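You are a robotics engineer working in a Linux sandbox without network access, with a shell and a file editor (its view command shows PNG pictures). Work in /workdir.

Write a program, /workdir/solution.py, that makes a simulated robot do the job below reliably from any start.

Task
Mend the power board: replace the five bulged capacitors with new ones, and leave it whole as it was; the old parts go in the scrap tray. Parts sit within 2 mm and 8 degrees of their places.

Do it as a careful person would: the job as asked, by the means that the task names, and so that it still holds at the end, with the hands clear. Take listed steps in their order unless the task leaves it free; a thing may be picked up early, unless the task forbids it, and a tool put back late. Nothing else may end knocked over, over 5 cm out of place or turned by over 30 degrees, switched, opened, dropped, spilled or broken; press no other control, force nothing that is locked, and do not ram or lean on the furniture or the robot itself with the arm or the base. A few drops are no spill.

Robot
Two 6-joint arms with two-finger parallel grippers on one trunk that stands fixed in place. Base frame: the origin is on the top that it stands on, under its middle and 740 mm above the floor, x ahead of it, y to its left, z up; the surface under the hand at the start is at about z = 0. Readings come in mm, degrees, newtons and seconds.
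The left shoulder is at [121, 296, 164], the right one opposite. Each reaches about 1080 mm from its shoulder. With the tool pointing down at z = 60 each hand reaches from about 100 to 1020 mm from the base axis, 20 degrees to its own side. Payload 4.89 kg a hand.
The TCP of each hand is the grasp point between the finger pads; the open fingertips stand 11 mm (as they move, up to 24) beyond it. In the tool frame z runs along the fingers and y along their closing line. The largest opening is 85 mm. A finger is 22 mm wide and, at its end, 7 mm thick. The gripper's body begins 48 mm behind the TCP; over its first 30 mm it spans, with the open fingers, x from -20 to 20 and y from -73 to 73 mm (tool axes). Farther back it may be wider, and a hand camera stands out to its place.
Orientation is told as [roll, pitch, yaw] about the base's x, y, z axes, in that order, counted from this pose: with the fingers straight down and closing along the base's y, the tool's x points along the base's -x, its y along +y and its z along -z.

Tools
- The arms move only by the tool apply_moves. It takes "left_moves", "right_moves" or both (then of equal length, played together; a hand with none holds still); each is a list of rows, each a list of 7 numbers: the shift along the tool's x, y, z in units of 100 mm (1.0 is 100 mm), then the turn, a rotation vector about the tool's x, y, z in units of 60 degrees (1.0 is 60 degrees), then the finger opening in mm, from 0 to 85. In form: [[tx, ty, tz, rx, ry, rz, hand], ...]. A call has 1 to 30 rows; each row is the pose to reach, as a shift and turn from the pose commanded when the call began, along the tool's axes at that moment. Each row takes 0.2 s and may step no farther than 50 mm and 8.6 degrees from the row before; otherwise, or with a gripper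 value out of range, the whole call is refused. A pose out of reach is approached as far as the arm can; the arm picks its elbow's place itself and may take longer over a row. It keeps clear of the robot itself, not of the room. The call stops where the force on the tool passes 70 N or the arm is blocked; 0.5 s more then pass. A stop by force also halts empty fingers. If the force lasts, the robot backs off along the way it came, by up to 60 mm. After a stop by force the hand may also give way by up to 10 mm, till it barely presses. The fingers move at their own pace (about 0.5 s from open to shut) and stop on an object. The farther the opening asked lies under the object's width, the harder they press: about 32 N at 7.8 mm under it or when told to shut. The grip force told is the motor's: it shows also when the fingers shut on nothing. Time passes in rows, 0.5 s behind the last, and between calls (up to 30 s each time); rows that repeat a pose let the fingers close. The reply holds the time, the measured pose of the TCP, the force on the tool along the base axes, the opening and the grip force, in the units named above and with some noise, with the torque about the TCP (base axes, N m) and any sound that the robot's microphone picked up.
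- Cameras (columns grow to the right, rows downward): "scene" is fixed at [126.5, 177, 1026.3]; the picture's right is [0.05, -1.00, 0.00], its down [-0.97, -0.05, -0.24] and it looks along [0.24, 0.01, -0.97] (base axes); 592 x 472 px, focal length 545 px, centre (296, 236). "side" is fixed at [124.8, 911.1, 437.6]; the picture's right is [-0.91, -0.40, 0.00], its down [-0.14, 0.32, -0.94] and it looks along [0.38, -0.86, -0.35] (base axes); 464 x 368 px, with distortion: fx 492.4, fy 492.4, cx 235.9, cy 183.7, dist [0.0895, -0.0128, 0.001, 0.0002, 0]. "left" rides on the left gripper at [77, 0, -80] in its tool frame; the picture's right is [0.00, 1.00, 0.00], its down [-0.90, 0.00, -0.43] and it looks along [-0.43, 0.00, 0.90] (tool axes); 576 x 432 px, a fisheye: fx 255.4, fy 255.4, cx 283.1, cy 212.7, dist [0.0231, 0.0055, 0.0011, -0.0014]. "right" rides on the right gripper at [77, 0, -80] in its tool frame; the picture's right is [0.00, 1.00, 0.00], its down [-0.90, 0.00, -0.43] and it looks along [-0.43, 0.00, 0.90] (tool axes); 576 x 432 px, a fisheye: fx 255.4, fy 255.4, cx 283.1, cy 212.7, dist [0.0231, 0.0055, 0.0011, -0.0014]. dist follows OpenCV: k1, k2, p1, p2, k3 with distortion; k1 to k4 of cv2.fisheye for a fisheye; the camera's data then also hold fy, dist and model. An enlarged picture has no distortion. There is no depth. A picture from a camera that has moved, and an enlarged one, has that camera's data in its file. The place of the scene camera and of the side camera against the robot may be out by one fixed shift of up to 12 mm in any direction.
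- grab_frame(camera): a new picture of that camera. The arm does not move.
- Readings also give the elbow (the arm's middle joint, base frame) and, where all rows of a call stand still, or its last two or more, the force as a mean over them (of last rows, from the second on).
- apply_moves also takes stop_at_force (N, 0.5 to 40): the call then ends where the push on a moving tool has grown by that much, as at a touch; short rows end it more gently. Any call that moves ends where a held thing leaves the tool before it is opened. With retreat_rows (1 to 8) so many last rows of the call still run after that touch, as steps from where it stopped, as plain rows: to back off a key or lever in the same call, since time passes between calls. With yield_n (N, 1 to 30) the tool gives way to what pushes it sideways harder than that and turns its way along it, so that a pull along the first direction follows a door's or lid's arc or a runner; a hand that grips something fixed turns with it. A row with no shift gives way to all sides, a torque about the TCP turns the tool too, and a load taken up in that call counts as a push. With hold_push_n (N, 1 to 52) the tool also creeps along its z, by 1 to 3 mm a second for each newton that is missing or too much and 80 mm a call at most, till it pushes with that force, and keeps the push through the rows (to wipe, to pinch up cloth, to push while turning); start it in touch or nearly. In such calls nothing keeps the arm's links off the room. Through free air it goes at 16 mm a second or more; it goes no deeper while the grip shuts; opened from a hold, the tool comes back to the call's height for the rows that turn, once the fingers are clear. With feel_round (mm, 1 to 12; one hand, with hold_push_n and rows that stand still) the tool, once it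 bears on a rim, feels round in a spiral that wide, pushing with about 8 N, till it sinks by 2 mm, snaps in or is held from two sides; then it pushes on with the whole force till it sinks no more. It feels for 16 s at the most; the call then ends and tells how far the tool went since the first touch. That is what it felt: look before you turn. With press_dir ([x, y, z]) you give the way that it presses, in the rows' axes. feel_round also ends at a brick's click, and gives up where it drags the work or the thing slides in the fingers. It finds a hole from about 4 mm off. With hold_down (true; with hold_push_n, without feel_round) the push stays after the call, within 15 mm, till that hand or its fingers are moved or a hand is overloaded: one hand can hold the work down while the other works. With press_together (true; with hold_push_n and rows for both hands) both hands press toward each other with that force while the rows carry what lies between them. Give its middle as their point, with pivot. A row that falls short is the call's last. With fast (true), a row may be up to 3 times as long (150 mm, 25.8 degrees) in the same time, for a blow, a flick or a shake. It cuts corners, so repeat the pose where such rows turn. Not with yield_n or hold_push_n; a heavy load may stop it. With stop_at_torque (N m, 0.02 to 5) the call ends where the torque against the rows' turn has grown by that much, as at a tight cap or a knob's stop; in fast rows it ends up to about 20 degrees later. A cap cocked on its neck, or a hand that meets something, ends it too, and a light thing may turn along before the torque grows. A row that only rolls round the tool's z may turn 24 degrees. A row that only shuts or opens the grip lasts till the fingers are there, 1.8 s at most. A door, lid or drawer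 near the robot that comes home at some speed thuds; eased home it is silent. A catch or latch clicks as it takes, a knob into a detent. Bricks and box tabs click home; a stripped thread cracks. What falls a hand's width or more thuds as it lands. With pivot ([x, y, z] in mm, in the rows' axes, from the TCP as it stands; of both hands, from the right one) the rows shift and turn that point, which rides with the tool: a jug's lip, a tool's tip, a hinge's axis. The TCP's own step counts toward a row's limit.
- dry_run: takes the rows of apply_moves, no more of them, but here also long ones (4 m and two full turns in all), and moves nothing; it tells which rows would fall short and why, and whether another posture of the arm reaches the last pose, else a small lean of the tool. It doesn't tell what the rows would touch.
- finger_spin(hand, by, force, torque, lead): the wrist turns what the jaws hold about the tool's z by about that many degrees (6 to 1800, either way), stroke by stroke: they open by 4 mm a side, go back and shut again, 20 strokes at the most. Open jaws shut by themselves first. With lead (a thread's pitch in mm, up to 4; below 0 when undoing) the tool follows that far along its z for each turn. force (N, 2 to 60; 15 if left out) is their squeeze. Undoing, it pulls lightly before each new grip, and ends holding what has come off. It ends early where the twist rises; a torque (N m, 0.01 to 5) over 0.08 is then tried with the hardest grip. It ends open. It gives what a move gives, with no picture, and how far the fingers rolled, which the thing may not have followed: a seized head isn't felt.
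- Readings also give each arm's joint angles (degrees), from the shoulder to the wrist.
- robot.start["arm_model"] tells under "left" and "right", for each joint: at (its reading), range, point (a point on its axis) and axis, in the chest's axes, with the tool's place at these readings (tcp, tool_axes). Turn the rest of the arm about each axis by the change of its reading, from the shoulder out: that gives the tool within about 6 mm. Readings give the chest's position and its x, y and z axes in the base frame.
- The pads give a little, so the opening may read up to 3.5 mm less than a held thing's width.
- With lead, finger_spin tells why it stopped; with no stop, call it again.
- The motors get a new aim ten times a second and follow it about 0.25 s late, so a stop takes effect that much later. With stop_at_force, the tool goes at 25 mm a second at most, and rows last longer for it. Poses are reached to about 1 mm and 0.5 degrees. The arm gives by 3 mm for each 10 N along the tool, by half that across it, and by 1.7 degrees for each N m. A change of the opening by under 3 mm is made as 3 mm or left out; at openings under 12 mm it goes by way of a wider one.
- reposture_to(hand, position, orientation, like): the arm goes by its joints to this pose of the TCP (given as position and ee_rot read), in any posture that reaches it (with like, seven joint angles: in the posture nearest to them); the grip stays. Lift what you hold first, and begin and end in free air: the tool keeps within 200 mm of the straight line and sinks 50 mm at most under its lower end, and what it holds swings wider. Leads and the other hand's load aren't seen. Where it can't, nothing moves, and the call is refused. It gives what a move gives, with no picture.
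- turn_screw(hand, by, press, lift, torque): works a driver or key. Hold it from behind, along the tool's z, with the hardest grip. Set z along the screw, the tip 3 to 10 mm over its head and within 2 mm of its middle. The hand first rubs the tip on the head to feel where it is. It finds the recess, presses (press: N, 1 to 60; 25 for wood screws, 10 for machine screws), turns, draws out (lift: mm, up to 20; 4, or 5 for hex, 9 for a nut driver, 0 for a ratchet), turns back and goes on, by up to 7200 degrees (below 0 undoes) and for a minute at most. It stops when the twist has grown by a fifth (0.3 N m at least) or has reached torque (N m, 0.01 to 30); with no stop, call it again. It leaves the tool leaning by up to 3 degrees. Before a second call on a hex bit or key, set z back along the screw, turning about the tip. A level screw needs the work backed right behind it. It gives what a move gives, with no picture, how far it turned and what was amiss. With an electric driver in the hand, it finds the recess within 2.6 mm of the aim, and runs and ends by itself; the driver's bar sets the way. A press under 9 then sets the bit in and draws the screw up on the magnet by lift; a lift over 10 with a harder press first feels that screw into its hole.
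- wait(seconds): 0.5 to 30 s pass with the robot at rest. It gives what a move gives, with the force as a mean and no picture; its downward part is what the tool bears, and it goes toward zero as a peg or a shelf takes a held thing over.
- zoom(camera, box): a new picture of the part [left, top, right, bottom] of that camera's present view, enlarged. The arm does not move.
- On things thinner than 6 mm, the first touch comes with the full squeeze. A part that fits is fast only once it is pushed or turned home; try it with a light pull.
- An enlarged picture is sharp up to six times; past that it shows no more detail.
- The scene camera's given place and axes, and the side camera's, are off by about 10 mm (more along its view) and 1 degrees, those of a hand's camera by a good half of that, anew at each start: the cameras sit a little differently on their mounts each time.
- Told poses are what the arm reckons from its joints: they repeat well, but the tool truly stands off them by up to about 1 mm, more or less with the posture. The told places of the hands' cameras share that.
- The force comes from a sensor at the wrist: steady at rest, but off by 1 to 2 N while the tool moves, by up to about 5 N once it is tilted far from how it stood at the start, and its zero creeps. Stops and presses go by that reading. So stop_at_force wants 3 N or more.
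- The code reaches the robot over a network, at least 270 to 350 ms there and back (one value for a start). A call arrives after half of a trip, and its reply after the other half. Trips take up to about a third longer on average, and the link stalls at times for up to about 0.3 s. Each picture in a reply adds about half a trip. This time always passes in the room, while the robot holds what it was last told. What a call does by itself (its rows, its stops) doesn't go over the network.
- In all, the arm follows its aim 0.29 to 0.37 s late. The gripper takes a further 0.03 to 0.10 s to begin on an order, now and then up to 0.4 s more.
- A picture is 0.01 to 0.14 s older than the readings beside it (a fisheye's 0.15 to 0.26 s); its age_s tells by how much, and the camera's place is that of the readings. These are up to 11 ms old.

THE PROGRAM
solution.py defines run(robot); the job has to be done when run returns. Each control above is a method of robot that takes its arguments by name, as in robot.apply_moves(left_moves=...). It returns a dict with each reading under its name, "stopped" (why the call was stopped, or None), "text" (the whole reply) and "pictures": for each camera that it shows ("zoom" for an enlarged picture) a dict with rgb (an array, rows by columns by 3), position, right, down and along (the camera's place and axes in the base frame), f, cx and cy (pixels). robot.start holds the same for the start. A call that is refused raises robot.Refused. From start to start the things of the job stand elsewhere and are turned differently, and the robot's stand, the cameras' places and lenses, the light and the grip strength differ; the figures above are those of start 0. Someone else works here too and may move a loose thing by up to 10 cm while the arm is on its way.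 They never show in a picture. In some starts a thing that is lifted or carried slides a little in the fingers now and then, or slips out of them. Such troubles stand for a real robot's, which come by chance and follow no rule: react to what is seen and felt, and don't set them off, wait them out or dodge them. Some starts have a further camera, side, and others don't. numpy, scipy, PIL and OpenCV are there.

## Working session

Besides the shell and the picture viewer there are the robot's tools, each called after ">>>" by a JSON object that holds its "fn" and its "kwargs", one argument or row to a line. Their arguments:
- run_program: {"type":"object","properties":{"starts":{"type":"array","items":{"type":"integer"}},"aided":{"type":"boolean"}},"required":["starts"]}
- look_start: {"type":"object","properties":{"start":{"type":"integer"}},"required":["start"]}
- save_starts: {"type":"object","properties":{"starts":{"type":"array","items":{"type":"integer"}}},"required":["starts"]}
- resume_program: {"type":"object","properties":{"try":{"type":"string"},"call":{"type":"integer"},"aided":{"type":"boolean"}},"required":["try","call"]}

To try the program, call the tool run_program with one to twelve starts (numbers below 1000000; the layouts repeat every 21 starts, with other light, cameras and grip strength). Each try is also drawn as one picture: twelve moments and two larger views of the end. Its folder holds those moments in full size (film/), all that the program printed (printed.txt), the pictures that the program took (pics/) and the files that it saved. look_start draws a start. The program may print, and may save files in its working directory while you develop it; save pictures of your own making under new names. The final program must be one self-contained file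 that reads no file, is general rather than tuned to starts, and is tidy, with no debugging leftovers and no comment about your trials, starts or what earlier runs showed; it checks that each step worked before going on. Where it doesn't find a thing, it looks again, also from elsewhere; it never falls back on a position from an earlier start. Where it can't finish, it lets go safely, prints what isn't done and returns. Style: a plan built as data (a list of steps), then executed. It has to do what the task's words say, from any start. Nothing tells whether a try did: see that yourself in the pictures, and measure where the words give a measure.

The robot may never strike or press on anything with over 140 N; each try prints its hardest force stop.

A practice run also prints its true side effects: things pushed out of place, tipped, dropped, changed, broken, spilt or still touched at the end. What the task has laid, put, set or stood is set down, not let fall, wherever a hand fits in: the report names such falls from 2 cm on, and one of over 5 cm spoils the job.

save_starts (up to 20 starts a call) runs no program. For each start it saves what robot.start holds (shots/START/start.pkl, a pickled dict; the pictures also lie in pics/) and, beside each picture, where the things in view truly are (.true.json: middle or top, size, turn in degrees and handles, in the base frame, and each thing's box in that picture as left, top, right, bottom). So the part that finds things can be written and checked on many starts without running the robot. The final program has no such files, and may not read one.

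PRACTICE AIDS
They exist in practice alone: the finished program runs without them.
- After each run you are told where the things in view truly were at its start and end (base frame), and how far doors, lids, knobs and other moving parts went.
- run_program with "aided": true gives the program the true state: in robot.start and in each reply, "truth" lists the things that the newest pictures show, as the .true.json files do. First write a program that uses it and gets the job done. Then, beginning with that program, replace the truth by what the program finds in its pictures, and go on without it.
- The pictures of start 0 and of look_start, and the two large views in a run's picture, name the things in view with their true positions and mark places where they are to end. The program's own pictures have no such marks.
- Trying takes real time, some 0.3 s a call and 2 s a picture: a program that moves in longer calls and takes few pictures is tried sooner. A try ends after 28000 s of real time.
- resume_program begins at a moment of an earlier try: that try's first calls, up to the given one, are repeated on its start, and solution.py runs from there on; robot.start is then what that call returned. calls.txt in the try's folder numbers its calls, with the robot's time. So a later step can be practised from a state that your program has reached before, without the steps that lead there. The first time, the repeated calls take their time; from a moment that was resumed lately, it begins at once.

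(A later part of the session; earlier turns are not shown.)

View /workdir/runs/033_start120/film.png

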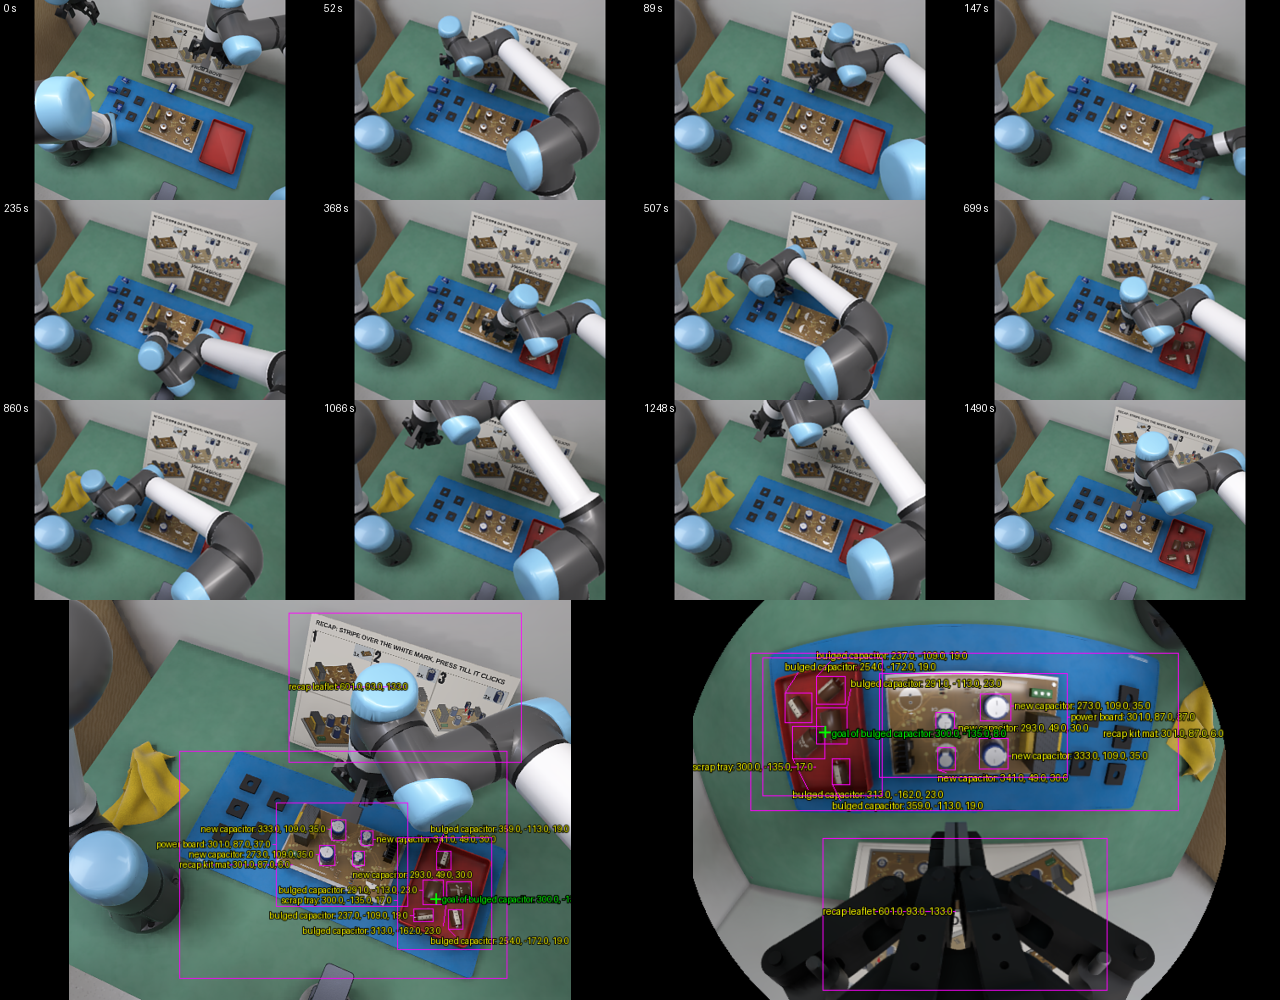

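```bash
cd /workdir && wc -l src/*.py && cat w/build.sh w/final.sh && cat src/a_base.py
```

```text
  255 src/a_base.py
  222 src/b_arm.py
   80 src/c_view.py
  131 src/d_find.py
  244 src/e_parts.py
  228 src/f_bench.py
  499 src/g_job.py
 1659 total
#!/bin/sh
cd /workdir; cat src/*.py w/dev.py $1 > solution.py; python3 -m pyflakes solution.py 2>/dev/null; python3 -c "import solution"
#!/bin/sh
cd /workdir; cat src/*.py | grep -v -E '^\s*(DEBUG|DBG|LOG)' > solution.py; python3 -c "import solution"; wc -l solution.py
"""Replace the five bulged capacitors of a power board.

One hand does the work with its own camera while the other arm waits aside. The old parts are
pulled and laid in the tray. Each new part is stood on a holder of the mat, taken again from
above, measured in the fingers, turned stripe to white mark and pressed in till it snaps.
Lengths are in mm and angles in degrees; a pose is a 4 x 4 matrix in the base frame.
"""
from contextlib import suppress
from dataclasses import dataclass, replace
from functools import cached_property
from itertools import product

import cv2
import numpy as np
from numpy.linalg import inv, norm
from scipy import ndimage
from scipy.optimize import least_squares
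from scipy.spatial.transform import Rotation


# ---------------------------------------------------------------- the kit

@dataclass(frozen=True)
class Size:
    name: str
    radius: float
    length: float


@dataclass(frozen=True)
class Socket:
    name: str
    x: float
    y: float
    size: Size
    stripe: float       # the bearing of its white mark


LARGE, SMALL = Size("large", 15.0, 40.0), Size("small", 11.0, 30.0)
PIN_LENGTH, PIN_SPAN = 5.5, 10.0

# The board's frame: origin on the table under its middle, x away from the transformer.
SOCKETS = (Socket("C1", -22, 32, LARGE, 180), Socket("C2", -22, -28, LARGE, 180), Socket("C3", 38, 40, SMALL, -90),
           Socket("C4", 38, -8, SMALL, -90), Socket("C5", 84, -38, SMALL, -90))
PCB_TOP = 18.0
BOARD_PLATE = (240, 148)
BOARD_BOXES = (((-120, -74, 0), (120, 74, 8)), ((-114, -68, 0), (114, 68, PCB_TOP)),
               ((-100, -22, 0), (-70, 50, 70)), ((-109, -6, 0), (-61, 34, 63)),      # transformer
               ((82, 10, 0), (108, 58, 50)), ((-103, -54, 0), (-73, -42, 30)),       # heat sink, terminal
               ((3, -62, 0), (46, -42, 21.5)), ((78, -11, 0), (91, -1, 21.5)))       # resistors
MAT, MAT_TOP = (640, 280), 4.0
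HOLDER_SIDE, HOLDER_TOP = 38.0, 11.0
TRAY, TRAY_FLOOR, TRAY_RIM = (140, 190), 8.0, 29.0
LEAFLET_WIDTH, LEAFLET_LENGTH, LEAFLET_SLOPE = 420.0, 306.0, 60.0


class Trouble(Exception):
    """A step did not work out as planned; it may be tried again."""


class OutOfReach(Trouble):
    """The arm has no clear way to where it is needed."""


class Obstructed(Trouble):
    """Something stands where nothing was thought to be."""


# ---------------------------------------------------------------- geometry

X, Y, UP = np.eye(3)
TOOL_DOWN = np.diag([-1.0, 1.0, -1.0])


def unit(v):
    v = np.asarray(v, float)
    return v / (norm(v, axis=-1, keepdims=True) + 1e-12)


def dot(a, b):
    return np.sum(a * b, axis=-1)


def wrap(degrees):
    return (degrees + 180) % 360 - 180


def heading(degrees):
    a = np.radians(degrees)
    return np.stack([np.cos(a), np.sin(a), 0 * a], -1)


def bearing(v):
    return np.degrees(np.arctan2(v[..., 1], v[..., 0]))


def between(a, b):
    return np.degrees(np.arccos(np.clip(dot(unit(a), unit(b)), -1, 1)))


def pose(position=(0, 0, 0), axes=np.eye(3)):
    position = np.asarray(position, float)
    T = np.zeros(np.broadcast_shapes(position.shape[:-1], axes.shape[:-2]) + (4, 4))
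    T[..., :3, :3], T[..., :3, 3], T[..., 3, 3] = axes, position, 1
    return T


def turned(rotvec):
    """The pose that turns by a rotation vector in degrees (or by each of many)."""
    rotvec = np.radians(rotvec)
    axes = Rotation.from_rotvec(rotvec.reshape(-1, 3)).as_matrix()
    return pose(axes=axes.reshape(rotvec.shape[:-1] + (3, 3)))


def turn(axis, degrees):
    return turned(unit(axis) * np.asarray(degrees, float)[..., None])


def twist(six):
    six = np.asarray(six, float)
    return pose(six[..., :3]) @ turned(six[..., 3:])


def untwist(T):
    rotvec = Rotation.from_matrix(T[..., :3, :3]).as_rotvec()
    return np.concatenate([T[..., :3, 3], np.degrees(rotvec)], -1)


def frame(position, z, near_y):
    """The pose with this z axis whose y axis is nearest to near_y."""
    z = unit(z)
    x = unit(np.cross(near_y, z))
    return pose(position, np.stack(np.broadcast_arrays(x, np.cross(z, x), z), -1))


def flat(x, y, yaw, z=0.0):
    return pose((x, y, z)) @ turn(UP, yaw)


def place_of(T):
    return T[..., :3, 3]


def carry(T, points):
    """Points given in the frame T, in its parent frame. Many poses give a set of points each."""
    points = np.asarray(points, float) @ np.swapaxes(T[..., :3, :3], -1, -2)
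    return points + (place_of(T) if T.ndim == 2 else place_of(T)[..., None, :])


def grid(x0, x1, y0, y1, z, step):
    x, y = np.meshgrid(np.arange(x0, x1 + step / 2, step), np.arange(y0, y1 + step / 2, step))
    return np.stack([x, y, np.full(x.shape, z)], -1)


def combinations(*values):
    return np.array(list(product(*values)), float).T


# ---------------------------------------------------------------- solids

class Box:
    def __init__(self, at, low, high):
        low, high = np.array(low, float), np.array(high, float)
        at = at @ pose((low + high) / 2)
        self.centre, self.inward, self.half = place_of(at), inv(at), (high - low) / 2

    def outside(self, local):
        return np.abs(local) - self.half

    def distance(self, points):
        out = self.outside(carry(self.inward, points))
        return norm(np.maximum(out, 0), axis=-1) + np.minimum(out.max(-1), 0)


class Cylinder(Box):
    def __init__(self, at, radius, low, high):
        super().__init__(at, (-radius, -radius, low), (radius, radius, high))

    def outside(self, local):
        return np.stack([np.hypot(local[..., 0], local[..., 1]), np.abs(local[..., 2])], -1) - self.half[1:]


def slab(at, size, top):
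    return Box(at, (-size[0] / 2, -size[1] / 2, -10), (size[0] / 2, size[1] / 2, top))


class Heap:
    """Something shapeless that covers some points of a level grid, up to a height."""

    def __init__(self, points, covered, top):
        steps = np.array([points[1, 0], points[0, 1]]) - points[0, 0]
        self.corner, self.step, self.axes, self.top = points[0, 0], norm(steps[0]), unit(steps), top
        self.gap = ndimage.distance_transform_edt(~covered) if covered.any() else np.full(covered.shape, np.inf)

    def distance(self, points):
        cell = np.nan_to_num(points - self.corner) @ self.axes.T / self.step
        nearest = np.clip(cell, 0, np.array(self.gap.shape) - 1)
        row, column = np.moveaxis(nearest.round().astype(int), -1, 0)
        aside = np.hypot(self.gap[row, column], norm(cell - nearest, axis=-1))
        return np.hypot(aside * self.step, np.maximum(points[..., 2] - self.top, 0))


def distance(solids, points, table=True):
    """From each point to the nearest of the solids or the table."""
    nearest = points[..., 2] + (0 if table else np.inf)
    for solid in solids:
        nearest = np.minimum(nearest, solid.distance(points))
    return nearest


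@dataclass(eq=False)
class Part:
    """A capacitor. Its frame: origin in the can's middle, z toward its top, x toward the stripe."""
    size: Size
    old: bool
    at: np.ndarray
    score: float = 0.0
    stuck: bool = False

    @property
    def colour(self):
        return "old" if self.old else "new"

    @property
    def centre(self):
        return place_of(self.at)

    @property
    def axis(self):
        return self.at[:3, 2]

    @property
    def tilt(self):
        return between(self.axis, UP)

    @property
    def lowest(self):
        """The lowest point of the can."""
        downhill = unit(self.axis * self.axis[2] - UP)
        return self.centre - np.sign(self.axis[2]) * self.axis * self.size.length / 2 + downhill * self.size.radius

    def moved(self, T):
        return replace(self, at=T @ self.at)

    def solids(self):
        half = self.size.length / 2
        return [Cylinder(self.at, self.size.radius, -half, half),
                Cylinder(self.at, PIN_SPAN / 2 + 1, -half - PIN_LENGTH, 0)]

    def hull(self, margin=0.0):
        """Points that outline the part, the can widened by a margin."""
        ring, half = heading(np.arange(0, 360, 30)), self.size.length / 2
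        rings = [ring * (self.size.radius + margin) + UP * z for z in (-half, 0, half)]
        return carry(self.at, np.vstack(rings + [ring[::3] * PIN_SPAN / 2 - UP * (half + PIN_LENGTH)]))
```

```bash
cd /workdir && cat src/b_arm.py src/c_view.py
```

```text
# ---------------------------------------------------------------- the arm

PAD_HALF_WIDTH, OPEN = 11.0, 85.0


def fingertip(opening):
    """How far the fingertips stand beyond the TCP; they swing on links of 57.5 mm."""
    return np.sqrt(57.5 ** 2 - (opening / 2 - 5.7) ** 2) - 33


def finger_balls(opening):
    """Balls (x, y, z, radius) in the tool frame that outline both finger pads."""
    tip = fingertip(opening)
    return np.array([(x, side * (opening / 2 + y), tip - back, 0.5)
                     for side in (-1, 1) for x in (-10.5, -5, 0, 5, 10.5) for y in (0.5, 7)
                     for back in ((0.5, 5, 11, 18, 27, 37) if abs(x) != 5 else (0.5,))])


def hand_balls(opening):
    """The same for the fingers' links, the gripper's body and its camera."""
    tip, half = fingertip(opening), opening / 2
    balls = []
    for side, x in product((-1, 1), (-1, 1)):
        balls += [(3 * x, side * (half + 8), tip - 20, 5), (4 * x, side * (half + 10), tip - 30, 7),
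                  (8 * x, side * (half + 8), tip - 45, 9), (4 * x, side * (half + 24), tip - 50, 9),
                  (4 * x, side * (half / 2 + 44), tip - 72, 11), (10 * x, side * (half / 2 + 10), tip - 70, 12),
                  (4 * x, side * 60, -78, 12), (6 * x, side * 22, -68, 18)]
    for side in (-1, 1):
        balls += [(81, side * 13, -92, 21), (-44, side * 12, -98, 16), (-44, side * 12, -118, 16)]
    balls += [(55, 0, -108, 14)] + [(0, 0, z, 43) for z in (-108, -135, -165, -200)]
    return np.array(balls, float)


class Arm:
    """Kinematics and motion of one arm. It keeps track of the pose that was last commanded."""

    def __init__(self, robot, name):
        self.robot, self.name, self.side = robot, name, 1 if name == "right" else -1
        model = robot.start["arm_model"][name]
        points, lift_axis = np.array(model["point"]), np.array(model["axis"][1])
        self.base = points[0] + robot.start["chest position"]
        self.upper = norm(np.cross(points[3] - points[2], lift_axis))
        self.fore = norm(np.cross(points[4] - points[3], lift_axis))
        self.offset = abs((points[6] - points[0]) @ lift_axis)
        self.wrist = abs((points[6] - points[5]) @ model["axis"][5])
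        self.hand = abs((model["tcp"] - points[5]) @ model["axis"][6])
        limits = np.delete(np.array(model["range"], float), 2, 0) + (4, -4)
        limits[2, 0], limits[4] = 16, (22, 158)     # clear of the stretched and the folded-wrist postures
        self.limits = limits
        self.reply = robot.start
        self.at = self.aim = self.read_pose()
        self.opening = OPEN
        self.lens = robot.start["pictures"][name]
        self.told_mount = inv(self.at) @ camera_pose(self.lens)
        self.mount_error = np.zeros(6)
        self.held = None        # the part in the fingers, in the tool frame
        self.grip_width, self.heard = 0.0, ""

    def read(self, what):
        return self.reply[f"{self.name}_{what}"]

    def read_pose(self):
        axes = Rotation.from_euler("xyz", self.read("ee_rot"), degrees=True).as_matrix()
        return pose(self.read("position"), axes @ TOOL_DOWN)

    @property
    def mount(self):
        return self.told_mount @ twist(self.mount_error)

    def solve(self, T):
        """Joint angles (NaN out of reach) for tool poses, and balls that outline the arm there."""
        z = T[..., :3, 2]
        last = place_of(T) - self.hand * z
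        out = last - self.base
        with np.errstate(invalid="ignore"):
            swing = bearing(out) - np.degrees(np.arcsin(self.side * self.offset / norm(out[..., :2], axis=-1)))
            ahead, across = heading(swing), heading(swing + 90)
            link = unit(np.cross(z, across))
            wrist = last - self.wrist * link
            far, high = dot(wrist - self.base, ahead), (wrist - self.base)[..., 2]
            bend = np.arccos((far ** 2 + high ** 2 - self.upper ** 2 - self.fore ** 2) / (2 * self.upper * self.fore))
            lift = np.arctan2(far, high) - np.arctan2(self.fore * np.sin(bend), self.upper + self.fore * np.cos(bend))
            joints = np.degrees(np.stack([
                self.side * np.radians(wrap(swing)), lift, bend,
                lift + bend - np.arctan2(-link[..., 2], dot(link, ahead)), np.arccos(self.side * dot(z, across)),
                self.side * np.arctan2(dot(link, T[..., :3, 1]), -dot(link, T[..., :3, 0]))], -1))
        inward = self.side * self.offset * across
        elbow = self.base + self.upper * (np.sin(lift)[..., None] * ahead + np.cos(lift)[..., None] * UP)
        balls = [(last, 50), (last - 30 * z, 50), ((last + wrist) / 2, 48), (wrist - 30 * link, 50)]
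        balls += [(wrist - k * inward, 50) for k in (0, 0.4, 0.8, 1.2)]
        balls += [(elbow + k * (wrist - inward - elbow), 52) for k in np.linspace(0, 0.88, 8)]
        balls += [(self.base + inward + k * (elbow - self.base), 72) for k in np.linspace(0, 1, 6)]
        return joints, np.stack([centre for centre, _ in balls], -2), np.array([radius for _, radius in balls])

    def joints(self, T):
        return self.solve(T)[0]

    def reaches(self, T):
        joints = self.joints(T)
        return np.all((joints > self.limits[:, 0]) & (joints < self.limits[:, 1]), -1)

    def effort(self, T, start=None):
        """About how many rows it takes to get to each pose, with a surcharge for a stretched arm."""
        joints = self.joints(T)
        change = np.abs(joints - self.joints(self.aim if start is None else start))
        return norm(change[..., 3:], axis=-1) / 8 + np.maximum(0, 35 - joints[..., 2]) / 3

    def body_room(self, T, opening, solids):
        """The least gap between the solids and the hand (without its pads) or arm, at each pose."""
        hand = hand_balls(opening)
        _, centres, radii = self.solve(T)
        centres = np.concatenate([carry(T, hand[:, :3]), centres], -2)
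        return (distance(solids, centres) - np.concatenate([hand[:, 3], radii + 10])).min(-1)

    @staticmethod
    def finger_room(T, opening, solids):
        balls = finger_balls(opening)
        return (distance(solids, carry(T, balls[:, :3])) - balls[:, 3]).min(-1)

    def room(self, T, solids):
        """The least gap round the whole arm as it is now, with what it holds."""
        opening = self.grip_width if self.held else self.opening
        room = np.minimum(self.body_room(T, opening, solids), self.finger_room(T, opening, solids))
        if self.held:
            room = np.minimum(room, distance(solids, carry(T, self.held.hull())).min(-1))
        return np.where(self.reaches(T), room, -np.inf)

    def line(self, start, end, step=45.0):
        """Poses, a row apart, on the straight way; the last joint turns the way its range allows."""
        roll = self.joints(np.stack([start, end]))[:, 5]
        count = max(1, int(np.ceil(norm(place_of(end) - place_of(start)) / step)))
        while count < 200:
            share = np.linspace(0, 1, count + 1)
            mixed = start + share[:, None, None] * (end - start)
            poses = frame(place_of(mixed), mixed[:, :3, 2], Y)
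            missing = self.side * (roll[0] + share * (roll[1] - roll[0]) - self.joints(poses)[:, 5])
            if np.isnan(missing).any():
                break
            poses = poses @ turn(UP, missing)
            widest = norm(untwist(inv(poses[:-1]) @ poses[1:])[:, 3:], axis=1).max()
            if widest <= 8.2:
                return list(poses[1:])
            count = int(np.ceil(count * widest / 8.2))
        raise OutOfReach("no straight way between two poses")

    def route(self, end, solids, hub):
        """The lowest clear way to a pose: straight, over the top, or by way of the hub; else None."""
        start = self.aim
        needed = min(12.0, self.room(np.stack([start, end]), solids).min() - 1)
        top = max(start[2, 3], end[2, 3])
        ways = [[]] + [[pose(UP * (top + lift - T[2, 3])) @ T for T in (start, end)] for lift in (0, 25, 50, 90, 140)]
        for height in (130, 200, 280):
            over = pose((*hub[:2], height), TOOL_DOWN)
            rolls = self.joints(np.stack([start, end, over]))[:, 5]
            via = [over @ turn(UP, self.side * (roll - rolls[2])) for roll in np.nan_to_num(rolls[:2])]
            ways += [via, [pose(UP * 50) @ start, *via, pose(UP * 50) @ end]]
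        for via in ways:
            stops = [start, *via, end]
            try:
                legs = [self.line(a, b) for a, b in zip(stops, stops[1:]) if not np.allclose(a, b, atol=1e-3)]
                fine = np.array([T for a, b in zip(stops, stops[1:]) for T in self.line(a, b, 8)])
            except OutOfReach:
                continue
            if self.room(fine, solids).min() >= max(needed, -5):
                return [T for leg in legs for T in leg + leg[-1:]] or [end]
        return None

    def rows(self, poses):
        steps = untwist(inv(self.aim) @ np.array(poses))
        for before, rotvec in zip(steps[:-1, 3:], steps[1:, 3:]):       # a turn may go on past 180 degrees
            if norm(rotvec - before) > 180:
                rotvec -= 360 * unit(rotvec)
        steps /= (100, 100, 100, 60, 60, 60)
        return {f"{self.name}_moves": [[*map(float, step), float(self.opening)] for step in steps]}

    def allows(self, poses):
        """Whether the robot itself finds these poses in reach, one after the other."""
        try:
            return "short" not in self.robot.dry_run(**self.rows(poses[::-1][::len(poses) // 30 + 1][::-1]))["text"]
        except self.robot.Refused:
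            return False

    def play(self, poses, free=True, **options):
        """Run through the poses. Returns why the arm stopped early, or None."""
        poses, self.heard = list(poses), ""
        for first in range(0, len(poses), 30):
            chunk = poses[first:first + 30]
            self.reply = self.robot.apply_moves(**self.rows(chunk), **options)
            self.heard += " ".join(line for line in self.reply["text"].splitlines() if "heard" in line)
            self.aim, self.at = chunk[-1], self.read_pose()
            lag = untwist(inv(self.aim) @ self.at)
            if self.reply["stopped"] or "hold_push_n" in options or (free and norm(lag[:3]) > 2.5):
                self.aim = self.at
            elif free:
                self.aim = self.aim @ twist(0.12 * lag)
            if self.held and self.read("gripper_width") < 2 * self.held.size.radius - 8:
                self.held = None
                raise Trouble("the part slipped out of the fingers")
            if self.reply["stopped"]:
                return self.reply["stopped"]
        return None

    def set_fingers(self, opening, free=False):
        self.opening = opening
        self.play([self.aim] * 2, free)

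    def snap(self, target=None, radius=None):
        """A picture by the hand's camera: whole, or enlarged to show a ball round the target.

        Its pose is reckoned from the arm's readings, so that what is seen and what is commanded agree."""
        if target is None:
            picture = self.robot.grab_frame(camera=self.name)["pictures"][self.name]
        else:
            eye = View(self.lens, self.at @ self.told_mount, self.mount_error)
            height, width = self.lens["rgb"].shape[:2]
            half = np.clip(self.lens["f"] * np.arctan(radius / norm(target - eye.position)), 44, height / 2)
            u, v = np.clip(eye.project(target), half, (width - half, height - half))
            box = [int(round(edge)) for edge in (u - half, v - half, u + half, v + half)]
            picture = self.robot.zoom(camera=self.name, box=box)["pictures"]["zoom"]
        return View(picture, self.at @ self.told_mount, self.mount_error)


# ---------------------------------------------------------------- pictures

# Lowest and highest hue, and least saturation.
COLOURS = {"mat": (195, 214, 0.45), "new": (215, 255, 0.33), "old": (9, 30, 0.3), "pcb": (16, 44, 0.2),
           "green": (110, 185, 0.17), "red": (-20, 9, 0.45), "yellow": (42, 58, 0.6)}


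def ramp(values, middle, width):
    return np.clip((values - middle) / width + 0.5, 0, 1)


def blurred(image, sigma):
    return cv2.GaussianBlur(image, (0, 0), sigma)


def camera_pose(picture):
    axes = np.stack([picture["right"], picture["down"], picture["along"]], 1)
    return pose(picture["position"], Rotation.from_matrix(axes).as_matrix())


class View:
    """A picture with the pose of its camera."""

    def __init__(self, picture, told, mount_error):
        self.picture, self.rgb = picture, np.asarray(picture["rgb"], np.float32)
        self.told, self.at = told, told @ twist(mount_error)
        self.focal = np.array([picture["f"], picture.get("fy", picture["f"])])
        self.middle = np.array([picture["cx"], picture["cy"]]) - 0.5
        self.fisheye = picture["dist"] if picture.get("model") == "fisheye" else None
        self.of_grip = False        # the part in it lies between the pads, which blur its sides

    @property
    def position(self):
        return place_of(self.at)

    @cached_property
    def colours(self):
        """For each colour, a map of how well each pixel shows it (0 to 1)."""
        hue, saturation, value = cv2.split(cv2.cvtColor(blurred(self.rgb, 0.8), cv2.COLOR_RGB2HSV))
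        hue, value = (hue + 40) % 360 - 40, value / np.float32(np.percentile(value, 70) + 1)
        maps = {name: ramp(hue, low, 4) * ramp(hue, high, -4) * ramp(saturation, least, 0.12) * ramp(value, 0.1, 0.1)
                for name, (low, high, least) in COLOURS.items()}
        maps["white"] = ramp(saturation, 0.22, -0.1) * ramp(value, 0.5, 0.2)
        maps["dark"] = ramp(saturation, 0.36, -0.16) * ramp(value, 0.55, -0.2)
        maps["ground"] = maps["mat"] + maps["green"]
        return maps

    @cached_property
    def shades(self):
        """The picture on a scale on which an edge is as strong in shadow as in light."""
        return np.log(blurred(self.rgb, 0.9) + np.float32(20))

    def project(self, points, at=None):
        at = self.at if at is None else at
        local = (points - place_of(at)) @ at[:3, :3]
        if self.fisheye is None:
            return local[..., :2] / np.maximum(local[..., 2:], 1) * self.focal + self.middle
        off = norm(local[..., :2], axis=-1, keepdims=True) + 1e-9
        angle = np.arctan2(off, local[..., 2:])
        bent = angle * (1 + sum(k * angle ** (2 * i + 2) for i, k in enumerate(self.fisheye)))
        return local[..., :2] / off * bent * self.focal + self.middle

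    def sample(self, points, image=None, outside=0.0):
        """The picture's values (or those of a map made from it) at a 2D array of points."""
        pixels = self.project(points).astype(np.float32)
        return cv2.remap(self.rgb if image is None else image, pixels, None, cv2.INTER_LINEAR,
                         borderMode=cv2.BORDER_CONSTANT, borderValue=(outside,) * 4)

    def shows(self, points, margin=2):
        pixels = self.project(points)
        return np.all((pixels >= margin) & (pixels < np.array(self.rgb.shape[1::-1]) - 1 - margin), -1)

    def scale(self, point):
        """About how many pixels a millimetre spans at the point."""
        return norm(self.project(point + np.eye(3)) - self.project(point)) / np.sqrt(2)

    def blot(self, image, points):
        """Clears what lies behind these points from a map."""
        cv2.fillConvexPoly(image, cv2.convexHull(self.project(points).round().astype(np.int32)), 0)
```

```bash
cd /workdir && cat src/f_bench.py
```

```text
# ---------------------------------------------------------------- the bench: what stands where

def cheapest(cost, count):
    order = np.argsort(cost)[:count]
    return order[np.isfinite(cost[order])]


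class Bench:
    """What is known of the things on the table, and the looks that find it out."""

    def __init__(self, robot):
        self.robot, self.arm, self.idle_arm = robot, Arm(robot, "right"), Arm(robot, "left")
        self.hub = np.array([330.0, 60.0, 0.0])      # the middle of the arm's working area
        self.board = self.mat = self.tray = self.leaflet = None
        self.holders, self.loose = [], []
        self.is_old = {socket: True for socket in SOCKETS}      # the sockets that hold a part
        self.fixed = {"robot": [Cylinder(pose(self.idle_arm.base * (1, 1, 0)), 85, 0, 230),
                                Cylinder(pose(), 70, 0, 140), Cylinder(pose((-85, 0, 0)), 35, 0, 900)]}
        self.cloth = []
        self.note_walls(1000, self.arm.base[1] - 110)

    def seat(self, socket, old=False):
        """The part as it sits in the socket."""
        height = PCB_TOP + socket.size.length / 2
        return Part(socket.size, old, self.board @ flat(socket.x, socket.y, socket.stripe, height))

    def seated(self):
        return [] if self.board is None else [self.seat(socket, old) for socket, old in self.is_old.items()]

    @staticmethod
    def bodies(parts, but):
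        return [solid for part in parts if not but or norm(part.centre - but.centre) > 8 for solid in part.solids()]

    def hard(self, but=None):
        return [solid for solids in self.fixed.values() for solid in solids] + self.bodies(self.seated(), but)

    def solids(self, but=None):
        return self.hard(but) + self.bodies(self.loose, but) + self.cloth

    def way_to(self, end):
        return self.arm.route(end, self.solids(), self.hub)

    def travel(self, way):
        """Goes along a way; if the arm is held up, it comes back a little."""
        arm, start = self.arm, self.arm.aim
        if not way:
            raise OutOfReach("there is no clear way")
        if arm.play(way + way[-1:]) or norm(place_of(arm.at - way[-1])) > 5:
            reached = norm(untwist(inv(arm.at) @ np.array(way)), axis=1).argmin()
            arm.play(arm.line(arm.aim, way[reached - 2] if reached > 1 else start, 20))
            raise Obstructed("the arm was held up on its way")

    def look(self, target, radius, far, side=0.0, slant=0.0, yaw=None):
        """A picture of a ball round the target, from about this far, this side and this slant off the vertical."""
        arm = self.arm
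        sides, slants, farther, spin, up, aside = combinations(
            side + np.arange(0, 360, 30), (0.1, 15, 28, 40), (1, 1.25), range(0, 360, 30), (12, 20, 28), (-20, 0, 20))
        outward = turn(heading(sides + 90), slants)[:, :3, 2]
        poses = (frame(target + outward * (far * farther)[:, None], -outward, X)
                 @ turn(UP, spin) @ turn(Y, aside) @ turn(X, -up) @ inv(arm.mount))
        wide = min(np.degrees(np.arctan(radius / far)), 30)
        cost = (between(outward, turn(heading(side + 90), slant)[:3, 2]) + arm.effort(poses) + 30 * (farther - 1)
                + between(poses[:, :3, 2], -UP) / 6 + abs(aside) / 10
                + np.maximum(np.hypot(up, aside) + wide - 45, 0) + np.maximum(wide - up - 6, 0) / 2)
        if yaw is not None:
            cost += abs(wrap(bearing(-poses[:, :3, 0]) - yaw)) / 2
        poses = poses[cheapest(np.where(arm.reaches(poses), cost, np.inf), 3000)]
        for first in range(0, len(poses), 150):
            batch = poses[first:first + 150]
            for end in batch[arm.room(batch, self.solids()) > 15][:3]:
                way = self.way_to(end)
                if way and arm.allows(way):
                    self.travel(way)
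                    return arm.snap(target, radius) if radius < far else arm.snap()
        raise OutOfReach("no place to look from")

    def make_room(self):
        """Raises both hands over everything, and swings the idle arm back beside the trunk."""
        for arm in (self.arm, self.idle_arm):
            arm.play(arm.line(arm.aim, pose((*arm.aim[:2, 3], 380), TOOL_DOWN)))
        idle, stops = self.idle_arm, [self.idle_arm.aim]
        for swing in np.linspace(idle.side * idle.joints(idle.aim)[0], 164, 10):
            reach = np.interp(swing, (90, 164), (280, 330))
            x, y, _ = idle.base + reach * heading(swing) + idle.side * idle.offset * heading(swing + 90)
            stops.append(flat(x, y, swing, 380) @ pose(axes=TOOL_DOWN))
        idle.play([T for a, b in zip(stops, stops[1:]) for T in idle.line(a, b)])
        _, centres, radii = idle.solve(idle.at)
        self.fixed["idle arm"] = [Cylinder(pose(centre), r, -r, r) for centre, r in zip(centres, radii)]

    def overviews(self):
        """Wide pictures of the table, from its middle first and then from round about."""
        for shift in ((-30, -30, 0), (-40, 270, 0), (-170, 100, 0), (-20, -270, 0), (150, 420, 0), (150, -420, 0)):
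            with suppress(OutOfReach):
                yield self.look(self.hub + shift, 600, 450, yaw=0)

    def find_board(self):
        """Finds the board and the leaflet, and learns from the board's marks how the camera sits on the hand."""
        for view in self.overviews():
            poses, scores = locate(view, BOARD_LOOK, pose(view.position * (1, 1, 0)), 400)
            if scores[0] > 0.5:
                break
        else:
            raise Trouble("the board is not in sight")
        self.place_board(poses[0])
        self.note_surroundings(view)
        self.note_leaflet(view, self.board, 400)
        facing = self.look(place_of(self.leaflet), 600, 380, bearing(self.leaflet[:3, 2]), 40)
        self.note_leaflet(facing, self.board, 400)
        views = [self.look(carry(self.board, (0, 0, PCB_TOP)), 135, 240, side, slant, yaw)
                 for side, slant, yaw in ((90, 28, -90), (180, 28, -30), (0, 15, 0), (-90, 28, 90))]
        board, self.arm.mount_error = adjust(views, self.board)
        self.place_board(board)
        view.at, facing.at = (wide.told @ twist(self.arm.mount_error) for wide in (view, facing))
        self.note_surroundings(view)
        self.note_leaflet(facing, self.leaflet @ inv(LEAFLET_FACE), 40)

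    def place_board(self, at):
        self.board, self.fixed["board"] = at, [Box(at, *corners) for corners in BOARD_BOXES]

    def note_walls(self, far, right):
        """Keeps the arm within the table's far and right edges, where walls may stand."""
        self.fixed["walls"] = [Box(pose(), (far, -2000, 0), (2000, 2000, 2000)),
                               Box(pose(), (-2000, -2000, 0), (2000, right, 2000))]

    def note_surroundings(self, view):
        points = grid(0, 1000, -900, 600, 0, 4)
        table = points[ndimage.binary_opening(view.sample(points, view.colours["green"]) > 0.5, np.ones((9, 9)))]
        self.note_walls(table[:, 0].max(initial=self.hub[0] + 300), table[:, 1].min(initial=self.arm.base[1] - 110) + 5)
        DEBUG("walls", table[:, 0].max(), table[:, 1].min())
        self.mat = locate(view, MAT_LOOK, self.board, 120, 40)[0][0]
        self.fixed["mat"] = [slab(self.mat, MAT, MAT_TOP)]
        self.note_tray(view, self.board, 400)

    def note_leaflet(self, view, around, reach):
        """Notes where the leaflet stands; if that is in doubt, it is given a wider berth."""
        poses, scores = locate(view, LEAFLET_LOOK, around, reach, reach / 2.2)
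        half = np.array([LEAFLET_WIDTH + 200 * (scores[0] < 0.7), LEAFLET_LENGTH]) / 2
        DEBUG("leaflet", carry(poses[0], (0, 96.5, 0)), bearing(poses[0][:3, 0]), scores[0])
        self.leaflet = poses[0] @ LEAFLET_FACE
        self.fixed["leaflet"] = [Box(self.leaflet, (*-half, -120), (*half, 0))] if scores[0] > 0.45 else []

    def note_tray(self, view, around, reach):
        poses, scores = locate(view, TRAY_LOOK, around, reach)
        if scores[0] > 0.6:
            self.tray, (x, y) = poses[0], np.array(TRAY) / 2 - 2
            self.fixed["tray"] = [slab(self.tray, TRAY, TRAY_FLOOR)] + [
                slab(self.tray @ pose(side * middle), size, TRAY_RIM)
                for side in (-1, 1) for middle, size in ((x * X, (4, TRAY[1])), (y * Y, (TRAY[0], 4)))]
        return scores[0] > 0.6

    def find_tray(self):
        if self.tray is None and not any(self.note_tray(view, self.board, 500) for view in self.overviews()):
            raise Trouble("the tray is not in sight")

    def in_tray(self, part):
        return np.all(abs(carry(inv(self.tray), part.centre)) < (TRAY[0] / 2 - 8, TRAY[1] / 2 - 8, TRAY_RIM + 8))

    def on_board(self, part):
        return np.all(abs(carry(inv(self.board), part.centre)[:2]) < np.array(BOARD_PLATE) / 2)

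    @staticmethod
    def blobs(view, shade, height, least, most):
        """The middles of a map's patches, seen on a level plane, with an area in these bounds; the densest first."""
        points = grid(-330, 330, -330, 330, height, 2) + view.position * (1, 1, 0)
        shade = view.sample(points, shade)
        labels, count = ndimage.label(ndimage.binary_closing(shade > 0.5, iterations=2))
        density = np.array(ndimage.maximum(blurred(shade, 3), labels, range(count + 1)))
        patches = (points[labels == k] for k in np.argsort(-density) if k and density[k] > 0.2)
        return [cells.mean(0) for cells in patches if least < 4 * len(cells) < most]

    def find_holders(self):
        """Finds the holders, and the cloth, on the transformer's side of the board."""
        view = self.look(carry(self.mat, (-260, 0, 0)), 600, 330)
        points = carry(self.mat, grid(-700, 500, -400, 400, 10, 4))
        cloth = ndimage.binary_opening(view.sample(points, view.colours["yellow"]) > 0.5, iterations=2)
        cloth &= distance(self.fixed["board"], points + 10 * UP) > 19
        self.cloth = [Heap(points, cloth, 20), Heap(points, ndimage.binary_erosion(cloth, iterations=3), 50)]
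        view, found = self.arm.snap(carry(self.mat, (-220, 0, 0)), 135), []
        for spot in self.blobs(view, view.colours["dark"], HOLDER_TOP, 400, 2400):
            if self.fixed["mat"][0].distance(spot) < HOLDER_TOP and distance(self.fixed["board"], spot) > 5:
                poses, scores = locate(view, HOLDER_LOOK, pose((*spot[:2], self.mat[2, 3]), self.mat[:3, :3]), 12, 45)
                found.append((poses[0], scores[0]))
        self.fixed["holders"] = [slab(at, (HOLDER_SIDE,) * 2, HOLDER_TOP) for at, score in found if score > 0.45]
        self.holders = [(at, score) for at, score in found if score > 0.65]
        DEBUG("holders", np.array([(*carry(inv(self.mat), place_of(at))[:2], score) for at, score in found]))
        if not self.holders:
            raise Trouble("no holder is in sight")

    def inspect(self, spot, old):
        """Looks at a place from three sides, and notes the loose parts there."""
        first = bearing(place_of(self.arm.at @ self.arm.mount) - spot)
        views = [self.look(spot, 75, 190, first + side, 28) for side in (0, 120, 240)]
        known = [part for part in self.seated() if part.old == old]
        found = [part.moved(pose(UP * np.clip(-distance(self.hard(), part.lowest), 0, 2)))
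                 for part in find_parts(views, old, spot, 51, known)]
        self.loose = found + [part for part in self.loose if part.old != old or (
            norm((part.centre - spot)[:2]) > 40 and all(norm(part.centre - new.centre) > 18 for new in found))]

    def unexplained(self, view, old):
        """The places where a wide picture shows sleeves of one kind that belong to no known part."""
        shade = view.colours["old" if old else "new"].copy()
        for part in self.seated() + self.loose:
            view.blot(shade, part.centre + 1.25 * (part.hull() - part.centre))
        if self.fixed["leaflet"]:
            view.blot(shade, carry(self.leaflet, patch(-210, 210, -125, 155, 0, 140)))
        return self.blobs(view, shade, 15, 120, 6000)

    def missing(self, old):
        """How many parts of one kind are neither in their sockets nor at a known place."""
        return len(SOCKETS) - sum(part.old == old for part in self.seated() + self.loose)

    def find_loose(self, old):
        """Searches the table till all the parts of one kind are accounted for."""
        views, tried = self.overviews(), []
        while self.missing(old) > 0 and (view := next(views, None)):
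            DEBUG("spots", np.round(self.unexplained(view, old)))
            here = []
            while self.missing(old) > 0:
                spots = [spot for spot in self.unexplained(view, old)
                         if sum(norm(spot - other) < 20 for other in tried + 2 * here) < 2]
                if not spots:
                    break
                here.append(spots[0])
                with suppress(OutOfReach):
                    self.inspect(spots[0], old)
            tried += here
```

```bash
cd /workdir && cat src/g_job.py | head -260
```

```text
# ---------------------------------------------------------------- grasps

# How far the hand may lean near the table: away from its camera (above 0) and toward it (below 0).
LEAN_AWAY, LEAN_TOWARD = 55.0, -35.0
FROM_ABOVE = pose(axes=TOOL_DOWN)
PINS_ENTERED = 2.0      # a part that stands less high over its seat has its pins well in the holes
# Where the pins try for a socket's holes, and for a holder's, one place after the other.
SOCKET_SEARCH = ((0, 0), (0, 0), (-1, 0), (1, 0), (0, 1), (0, -1), (-2, 0), (2, 0))
HOLDER_SEARCH = ((0, 0), (3, 0), (-3, 0), (0, -3), (0, 3), (3, -3), (-3, -3), (-3, 3), (3, 3), (6, 0), (-6, 0))


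def side_grasps(part):
    """Tool poses that grip the can across, with their lean against its axis and the length that the pads touch."""
    half, tip = part.size.length / 2, fingertip(2 * part.size.radius)
    leans = (-90, -70, -55, -45, LEAN_TOWARD, -20, 0, 20, 35, 45, LEAN_AWAY, 70, 90)
    end, roll, lean, bite, margin = combinations((0, 180), range(0, 360, 10), leans, (4, 6, 8, 11), (0.3, 0.55, 0.85))
    across, along = PAD_HALF_WIDTH * abs(heading(lean)[:, :2]).T
    tips = np.stack([np.where(lean < 0, -1, 1) * (across - bite), 0 * lean, along + (margin - 1) * half], -1)
    local = turn(UP, roll) @ pose(tips) @ turn(Y, lean) @ FROM_ABOVE @ pose(-tip * UP)
    axis = carry(inv(local), np.arange(0.5 - half, half)[:, None] * UP)
    touch = np.sum((abs(axis[..., 0]) < PAD_HALF_WIDTH) & (axis[..., 2] < tip), 1)
    level = frame(part.centre, part.axis, np.cross(UP, part.axis) + 1e-6 * part.at[:3, 1])
    return level @ turn(Y, end) @ local, lean + end, np.minimum(touch, 2.5 * bite)


def end_grasps(part):
    """Tool poses that grip a lying part from lid to pins."""
    tip = fingertip(part.size.length + PIN_LENGTH)
    flip, lean, bite, shift = combinations((0, 180), range(-30, 31, 15), (4, 7), (-4, 0, 4))
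    level = frame(part.centre - part.axis * PIN_LENGTH / 2, part.axis, np.cross(UP, part.axis) + 1e-6 * part.at[:3, 1])
    return (frame(place_of(level), level[:3, 0], part.axis) @ turn(Y, lean) @ turn(UP, flip)
            @ pose(np.stack([shift, 0 * shift, bite - tip], -1)))


def top_grasps(part, rolls):
    """Tool poses that grip the part from its top, its stripe by these angles off the camera, and a cost for each."""
    depth, roll = combinations((20, 17, 14), rolls)
    height = part.size.length / 2 - depth + fingertip(2 * part.size.radius)
    return part.at @ turn(UP, 180 + roll) @ pose(height[:, None] * UP) @ FROM_ABOVE, (20 - depth) / 1.5 + abs(roll) / 4


def backed_off(T, by):
    """The pose moved upward in the plane of the finger pads."""
    y = T[..., :3, 1]
    return pose(by * unit(UP - y * y[..., 2:])) @ T


def raised(T, by):
    return pose(by * UP) @ T


def shortfall(values, wanted):
    return np.maximum(wanted - values, 0)


# ---------------------------------------------------------------- the job

class Job(Bench):
    """The handling: each step works from what is known, so it can be tried again after trouble."""

    HOVER = 32.0

    def __init__(self, robot):
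        super().__init__(robot)
        self.failed_grasps, self.used_spots = [], []
        self.snapped = False    # whether the part being fitted was heard to snap in
        self.unloaded = 0.0     # the upward force read with the empty hand over the last part that it took

    def grasp_options(self, part):
        """Rows of (cost, pose, width, opening) for taking the part, the best for what comes next first."""
        poses, lean, touch = side_grasps(part)
        cost = 1.2 * shortfall(touch, 20) + np.where(touch < 9, np.inf, 0)
        if part.old:
            cost += shortfall(abs(wrap(2 * lean) / 2), np.where(wrap(2 * lean) > 0, LEAN_AWAY, -LEAN_TOWARD)) / 2
        else:
            cost += 25 + np.where((lean < LEAN_TOWARD) | (lean > LEAN_AWAY), 30, np.maximum(lean / 10, -lean / 5))
        kinds = [(poses, cost, 2 * part.size.radius)]
        if abs(part.tilt - 90) < 20:
            kinds.append((end_grasps(part), 65, part.size.length + PIN_LENGTH))
        if not part.old:
            kinds.append((*top_grasps(part, (0, -12, 12, -24, 24)), 2 * part.size.radius))
        if part.stuck:
            kinds = [(*top_grasps(part, (-90, 90)), 2 * part.size.radius)]
        hard, loose, cloth = ([solid for solid in solids if solid.distance(part.centre) < 70]
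                              for solids in (self.hard(part), self.bodies(self.loose, part), self.cloth))
        options = []
        for (poses, cost, width), gap in product(kinds, (6.0, 2.5)):
            opening, slant, canted = width + 2 * gap, between(poses[:, :3, 2], -UP), abs(poses[:, 2, 1])
            cost = cost + 6 - gap + slant / 20 + shortfall(35, slant) / 4 + 15 * canted + self.arm.effort(poses) / 5
            for failed in self.failed_grasps:
                cost += 12 * (norm(untwist(inv(failed) @ poses), axis=1) < 15)
            keep = cheapest(np.where((slant < 60) & (canted < 0.6) & self.arm.reaches(poses), cost, np.inf), 2500)
            poses, cost = poses[keep], cost[keep]
            room = np.minimum(Arm.finger_room(poses, opening, hard), Arm.finger_room(poses, width, hard))
            nudge = np.minimum(*(Arm.finger_room(backed_off(poses, by), opening, loose) for by in (0, 8)))
            cost += np.where((room < 0.8) | (nudge < -5), np.inf, 4 * shortfall(room, 3) + 6 * shortfall(nudge, 2.5))
            cost += 2 * shortfall(Arm.finger_room(poses, opening, cloth), 3)
            keep = cheapest(cost, 700)
            poses, cost = poses[keep], cost[keep]
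            if len(keep):
                room = self.arm.body_room(poses, opening, self.hard(part) + loose)
                cost += np.where(room < 1.5, np.inf, shortfall(room, 8))
                options += [(cost[k], poses[k], width, opening) for k in cheapest(cost, 40)]
        return sorted(options, key=lambda option: option[0])

    def take(self, parts):
        """Grips whichever of the parts is the easiest; each comes with an extra cost."""
        arm, refused = self.arm, []
        options = [(cost + extra, part, *rest) for part, extra in parts for cost, *rest in self.grasp_options(part)]
        for cost, part, grasp, width, opening in sorted(options, key=lambda option: option[0]):
            if all(norm(untwist(inv(other) @ grasp)) > 15 for other in refused):
                arm.opening = opening
                way = self.way_to(backed_off(grasp, self.HOVER))
                if way and arm.allows(way + [grasp]):
                    break
                refused.append(grasp)
        else:
            raise OutOfReach("no part can be gripped where it lies")
        DEBUG("take", part, "cost", cost, "opening", opening, "slant", between(grasp[:3, 2], -UP), "lean", between(grasp[:3, 2], -part.axis), "roll", grasp[2, 1], "refused", len(refused))
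        self.travel(way)
        self.loose = [other for other in self.loose if other is not part]
        seen, self.unloaded = self.confirm(part), arm.read("force")[2]
        grasp = pose((seen.centre - part.centre) * (1, 1, 0)) @ grasp
        over = backed_off(grasp, self.HOVER - 5)
        if arm.play(arm.line(arm.aim, over) + arm.line(over, grasp, 5), stop_at_force=7):
            if norm(place_of(arm.at - grasp)) > 4:
                self.failed_grasps.append(grasp)
                raise Trouble("the fingers met something on their way down")
            arm.play([backed_off(arm.aim, 1)])
        arm.set_fingers(0)
        DEBUG("grip", arm.read("gripper_width"), width, arm.read("gripper_force"), arm.read("force"))
        if not width - 4 - PIN_LENGTH * (width > part.size.length) < arm.read("gripper_width") < width + 2:
            self.failed_grasps.append(grasp)
            arm.set_fingers(opening)
            raise Trouble("the fingers did not close on the part")
        held = seen.moved(inv(arm.at))
        arm.held, arm.grip_width = held.moved(pose(-Y * held.centre[1] * (width < part.size.length))), width

    def confirm(self, part):
        """The part as a picture from here shows it, if it still is where it is thought to be."""
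        view = self.arm.snap(part.centre, 42)
        seen = follow(part, view, pose(part.centre), (2, 2, 0.4, 1.5, 1.5, 4))
        sight_lines = np.linspace(carry(part.at, edges(part, view)[0]), view.position, 30)[1:]
        unhidden = np.mean(distance(self.solids(part), sight_lines).min(0) > 0)
        DEBUG("confirm", seen, seen.centre - part.centre, between(seen.axis, part.axis), unhidden)
        moved = norm(seen.centre - part.centre) > 5 or between(seen.axis, part.axis) > 12
        if moved or seen.score < max(0.6 * unhidden, 0.3):
            raise Trouble("a part is not where it was")
        return seen

    def measure_held(self):
        """Finds how the part sits in the fingers. Returns the picture, or None if the part cannot be made out."""
        arm = self.arm
        part = arm.held.moved(arm.at)
        view = arm.snap(part.centre, 38)
        view.of_grip = True
        held = find_in_grip(part, view, arm.at).moved(inv(arm.at))
        DEBUG("held", held, held.centre - arm.held.centre, between(held.axis, arm.held.axis), DBG[:2])
        if held.score < 0.6:
            return None
        arm.held = held
        return view

    def lift(self, by=HOVER):
        way = self.arm.line(self.arm.aim, backed_off(self.arm.aim, by), 12)
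        self.arm.play(way + 2 * way[-1:])

    def draw_up(self, most):
        """Draws the gripped part up with at most this force, and tells whether it came; if not, it is let back down."""
        arm, start = self.arm, self.arm.aim
        way = arm.line(start, raised(start, 14), 2)
        stuck = arm.play(way + 3 * way[-1:], False, stop_at_force=most) or arm.read("force")[2] < self.unloaded - 5
        DEBUG("draw", bool(stuck), arm.read("force")[2] - self.unloaded)
        if stuck:
            arm.play(arm.line(arm.aim, start, 2), False)
        return not stuck

    def work_loose(self):
        """Takes a part that sticks fast anew, along the line of its pins, and rocks it slowly over its foot's edges."""
        arm, part = self.arm, self.let_go()
        self.take([(replace(part, stuck=True), 0)])
        start, solids, arm.held.stuck = arm.aim, self.hard(part), False
        for side in (1, -1):
            edge = part.at @ pose((side * part.size.radius, 0, -part.size.length / 2))
            way = edge @ turn(Y, side * np.arange(34)) @ inv(edge) @ start
            room = np.minimum(arm.body_room(way, arm.grip_width, solids), arm.finger_room(way, arm.grip_width, solids))
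            way = way[np.logical_and.accumulate(arm.reaches(way) & (room > 0.5))]
            arm.play(way, False)
            if self.draw_up(10):
                return
            arm.play(way[::-1], False)
        self.let_go()
        raise Trouble("the part sticks fast")

    def let_go(self):
        """Opens the fingers a little and lifts them clear; returns the part as it was left."""
        arm = self.arm
        part, arm.held = arm.held.moved(arm.at), None
        arm.set_fingers(arm.grip_width + 10)
        self.lift()
        return part

    def set_down(self, places, cost, clear, shifts=((0, 0),)):
        """Puts the held part at the best of these poses, well clear of other things; returns it as it was let go."""
        arm, held = self.arm, self.arm.held
        poses, opening = places @ inv(held.at), arm.grip_width + 10
        hull = carry(poses, held.hull())
        hull[..., 2] = np.maximum(hull[..., 2], hull[..., 2].min(1, keepdims=True) + 12)
        solids, loose = self.solids(), self.bodies(self.loose, None)
        space = np.minimum(distance(solids, hull) / 12, distance(loose, hull, False) / clear).min(1)
        cost = cost + 30 * shortfall(space, 1) + arm.effort(poses) / 4 + norm(place_of(poses - arm.aim), axis=1) / 80
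        keep = cheapest(np.where(arm.reaches(poses) & (space > 0.1), cost, np.inf), 1500)
        poses, cost = poses[keep], cost[keep]
        body, fingers = arm.body_room(poses, opening, solids), arm.finger_room(poses, opening, solids)
        cost += np.where((body < 2) | (fingers < 0.5), np.inf, 1.5 * shortfall(body, 10) + 2 * shortfall(fingers, 5))
        for k in cheapest(cost, 12):
            way = self.way_to(raised(poses[k], 22))
            if way and arm.allows(way + [poses[k]]):
                break
        else:
            raise OutOfReach("there is no room to set the part down")
        DEBUG("set_down", held.moved(poses[k]), "cost", cost[k], "body", body[k], "fingers", fingers[k], "slant", between(poses[k][:3, 2], -UP))
        self.travel(way)
        self.measure_held()
        planned, now = held.moved(poses[k]), arm.held.moved(poses[k])
        righting = turn(np.cross(now.axis, planned.axis), between(now.axis, planned.axis))
        goal = pose(planned.centre) @ righting @ pose(-now.centre) @ poses[k]
        if min(arm.body_room(goal, opening, solids), arm.finger_room(goal, opening, solids)) < -1:
            raise Trouble("the part has shifted in the fingers")
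        for shift in shifts:
            aim = pose(carry(frame(0 * UP, UP, goal[:3, 1]), (*shift, 0))) @ goal
            arm.play(arm.line(arm.aim, raised(aim, 9), 8))
            arm.play(arm.line(arm.aim, raised(aim, -1.5), 1.5), False, stop_at_force=4)
            DEBUG("down", place_of(arm.at - goal), arm.read("force"))
            if (arm.at - goal)[2, 3] < 2.7:
                return self.let_go()
        raise Trouble("the part met something on its way down")

    def lying_poses(self, spots, tilts):
        """Poses of the held part resting on the spots with the jaws level, and by how much each is not lying flat."""
        held = self.arm.held
        slants = np.arange(LEAN_TOWARD, LEAN_AWAY + 1, 1.0)
        off_flat = abs(between(carry(turn(Y, slants) @ FROM_ABOVE, [held.axis])[:, 0], UP) - 90)
        best = slants[np.argmin(off_flat + abs(slants) / 5)]
        index, yaw, share = combinations(range(len(spots)), range(0, 360, 30), tilts)
        turns = turn(UP, yaw) @ turn(Y, best * share) @ FROM_ABOVE @ pose(axes=held.at[:3, :3])
        lowest = carry(turns, replace(held, at=pose()).hull())[..., 2].min(1, keepdims=True)
        return pose(spots[index.astype(int)] - lowest * UP) @ turns, abs(between(turns[:, :3, 2], UP) - 90)

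    def lay_in_tray(self):
        self.find_tray()
        view = self.look(carry(self.tray, (0, 0, TRAY_FLOOR)), 600, 200)
        if not self.note_tray(view, self.tray, 130):
            self.tray = None
            raise Trouble("the tray is not where it was")
        floor = carry(self.tray, grid(10 - TRAY[0] / 2, TRAY[0] / 2 - 10, 10 - TRAY[1] / 2, TRAY[1] / 2 - 10, 22, 2))
        covered = ndimage.binary_opening(view.sample(floor, view.colours["red"]) < 0.5, iterations=2)
        self.fixed["scrap"] = [Heap(floor, covered, TRAY_FLOOR + 2 * LARGE.radius)]
```

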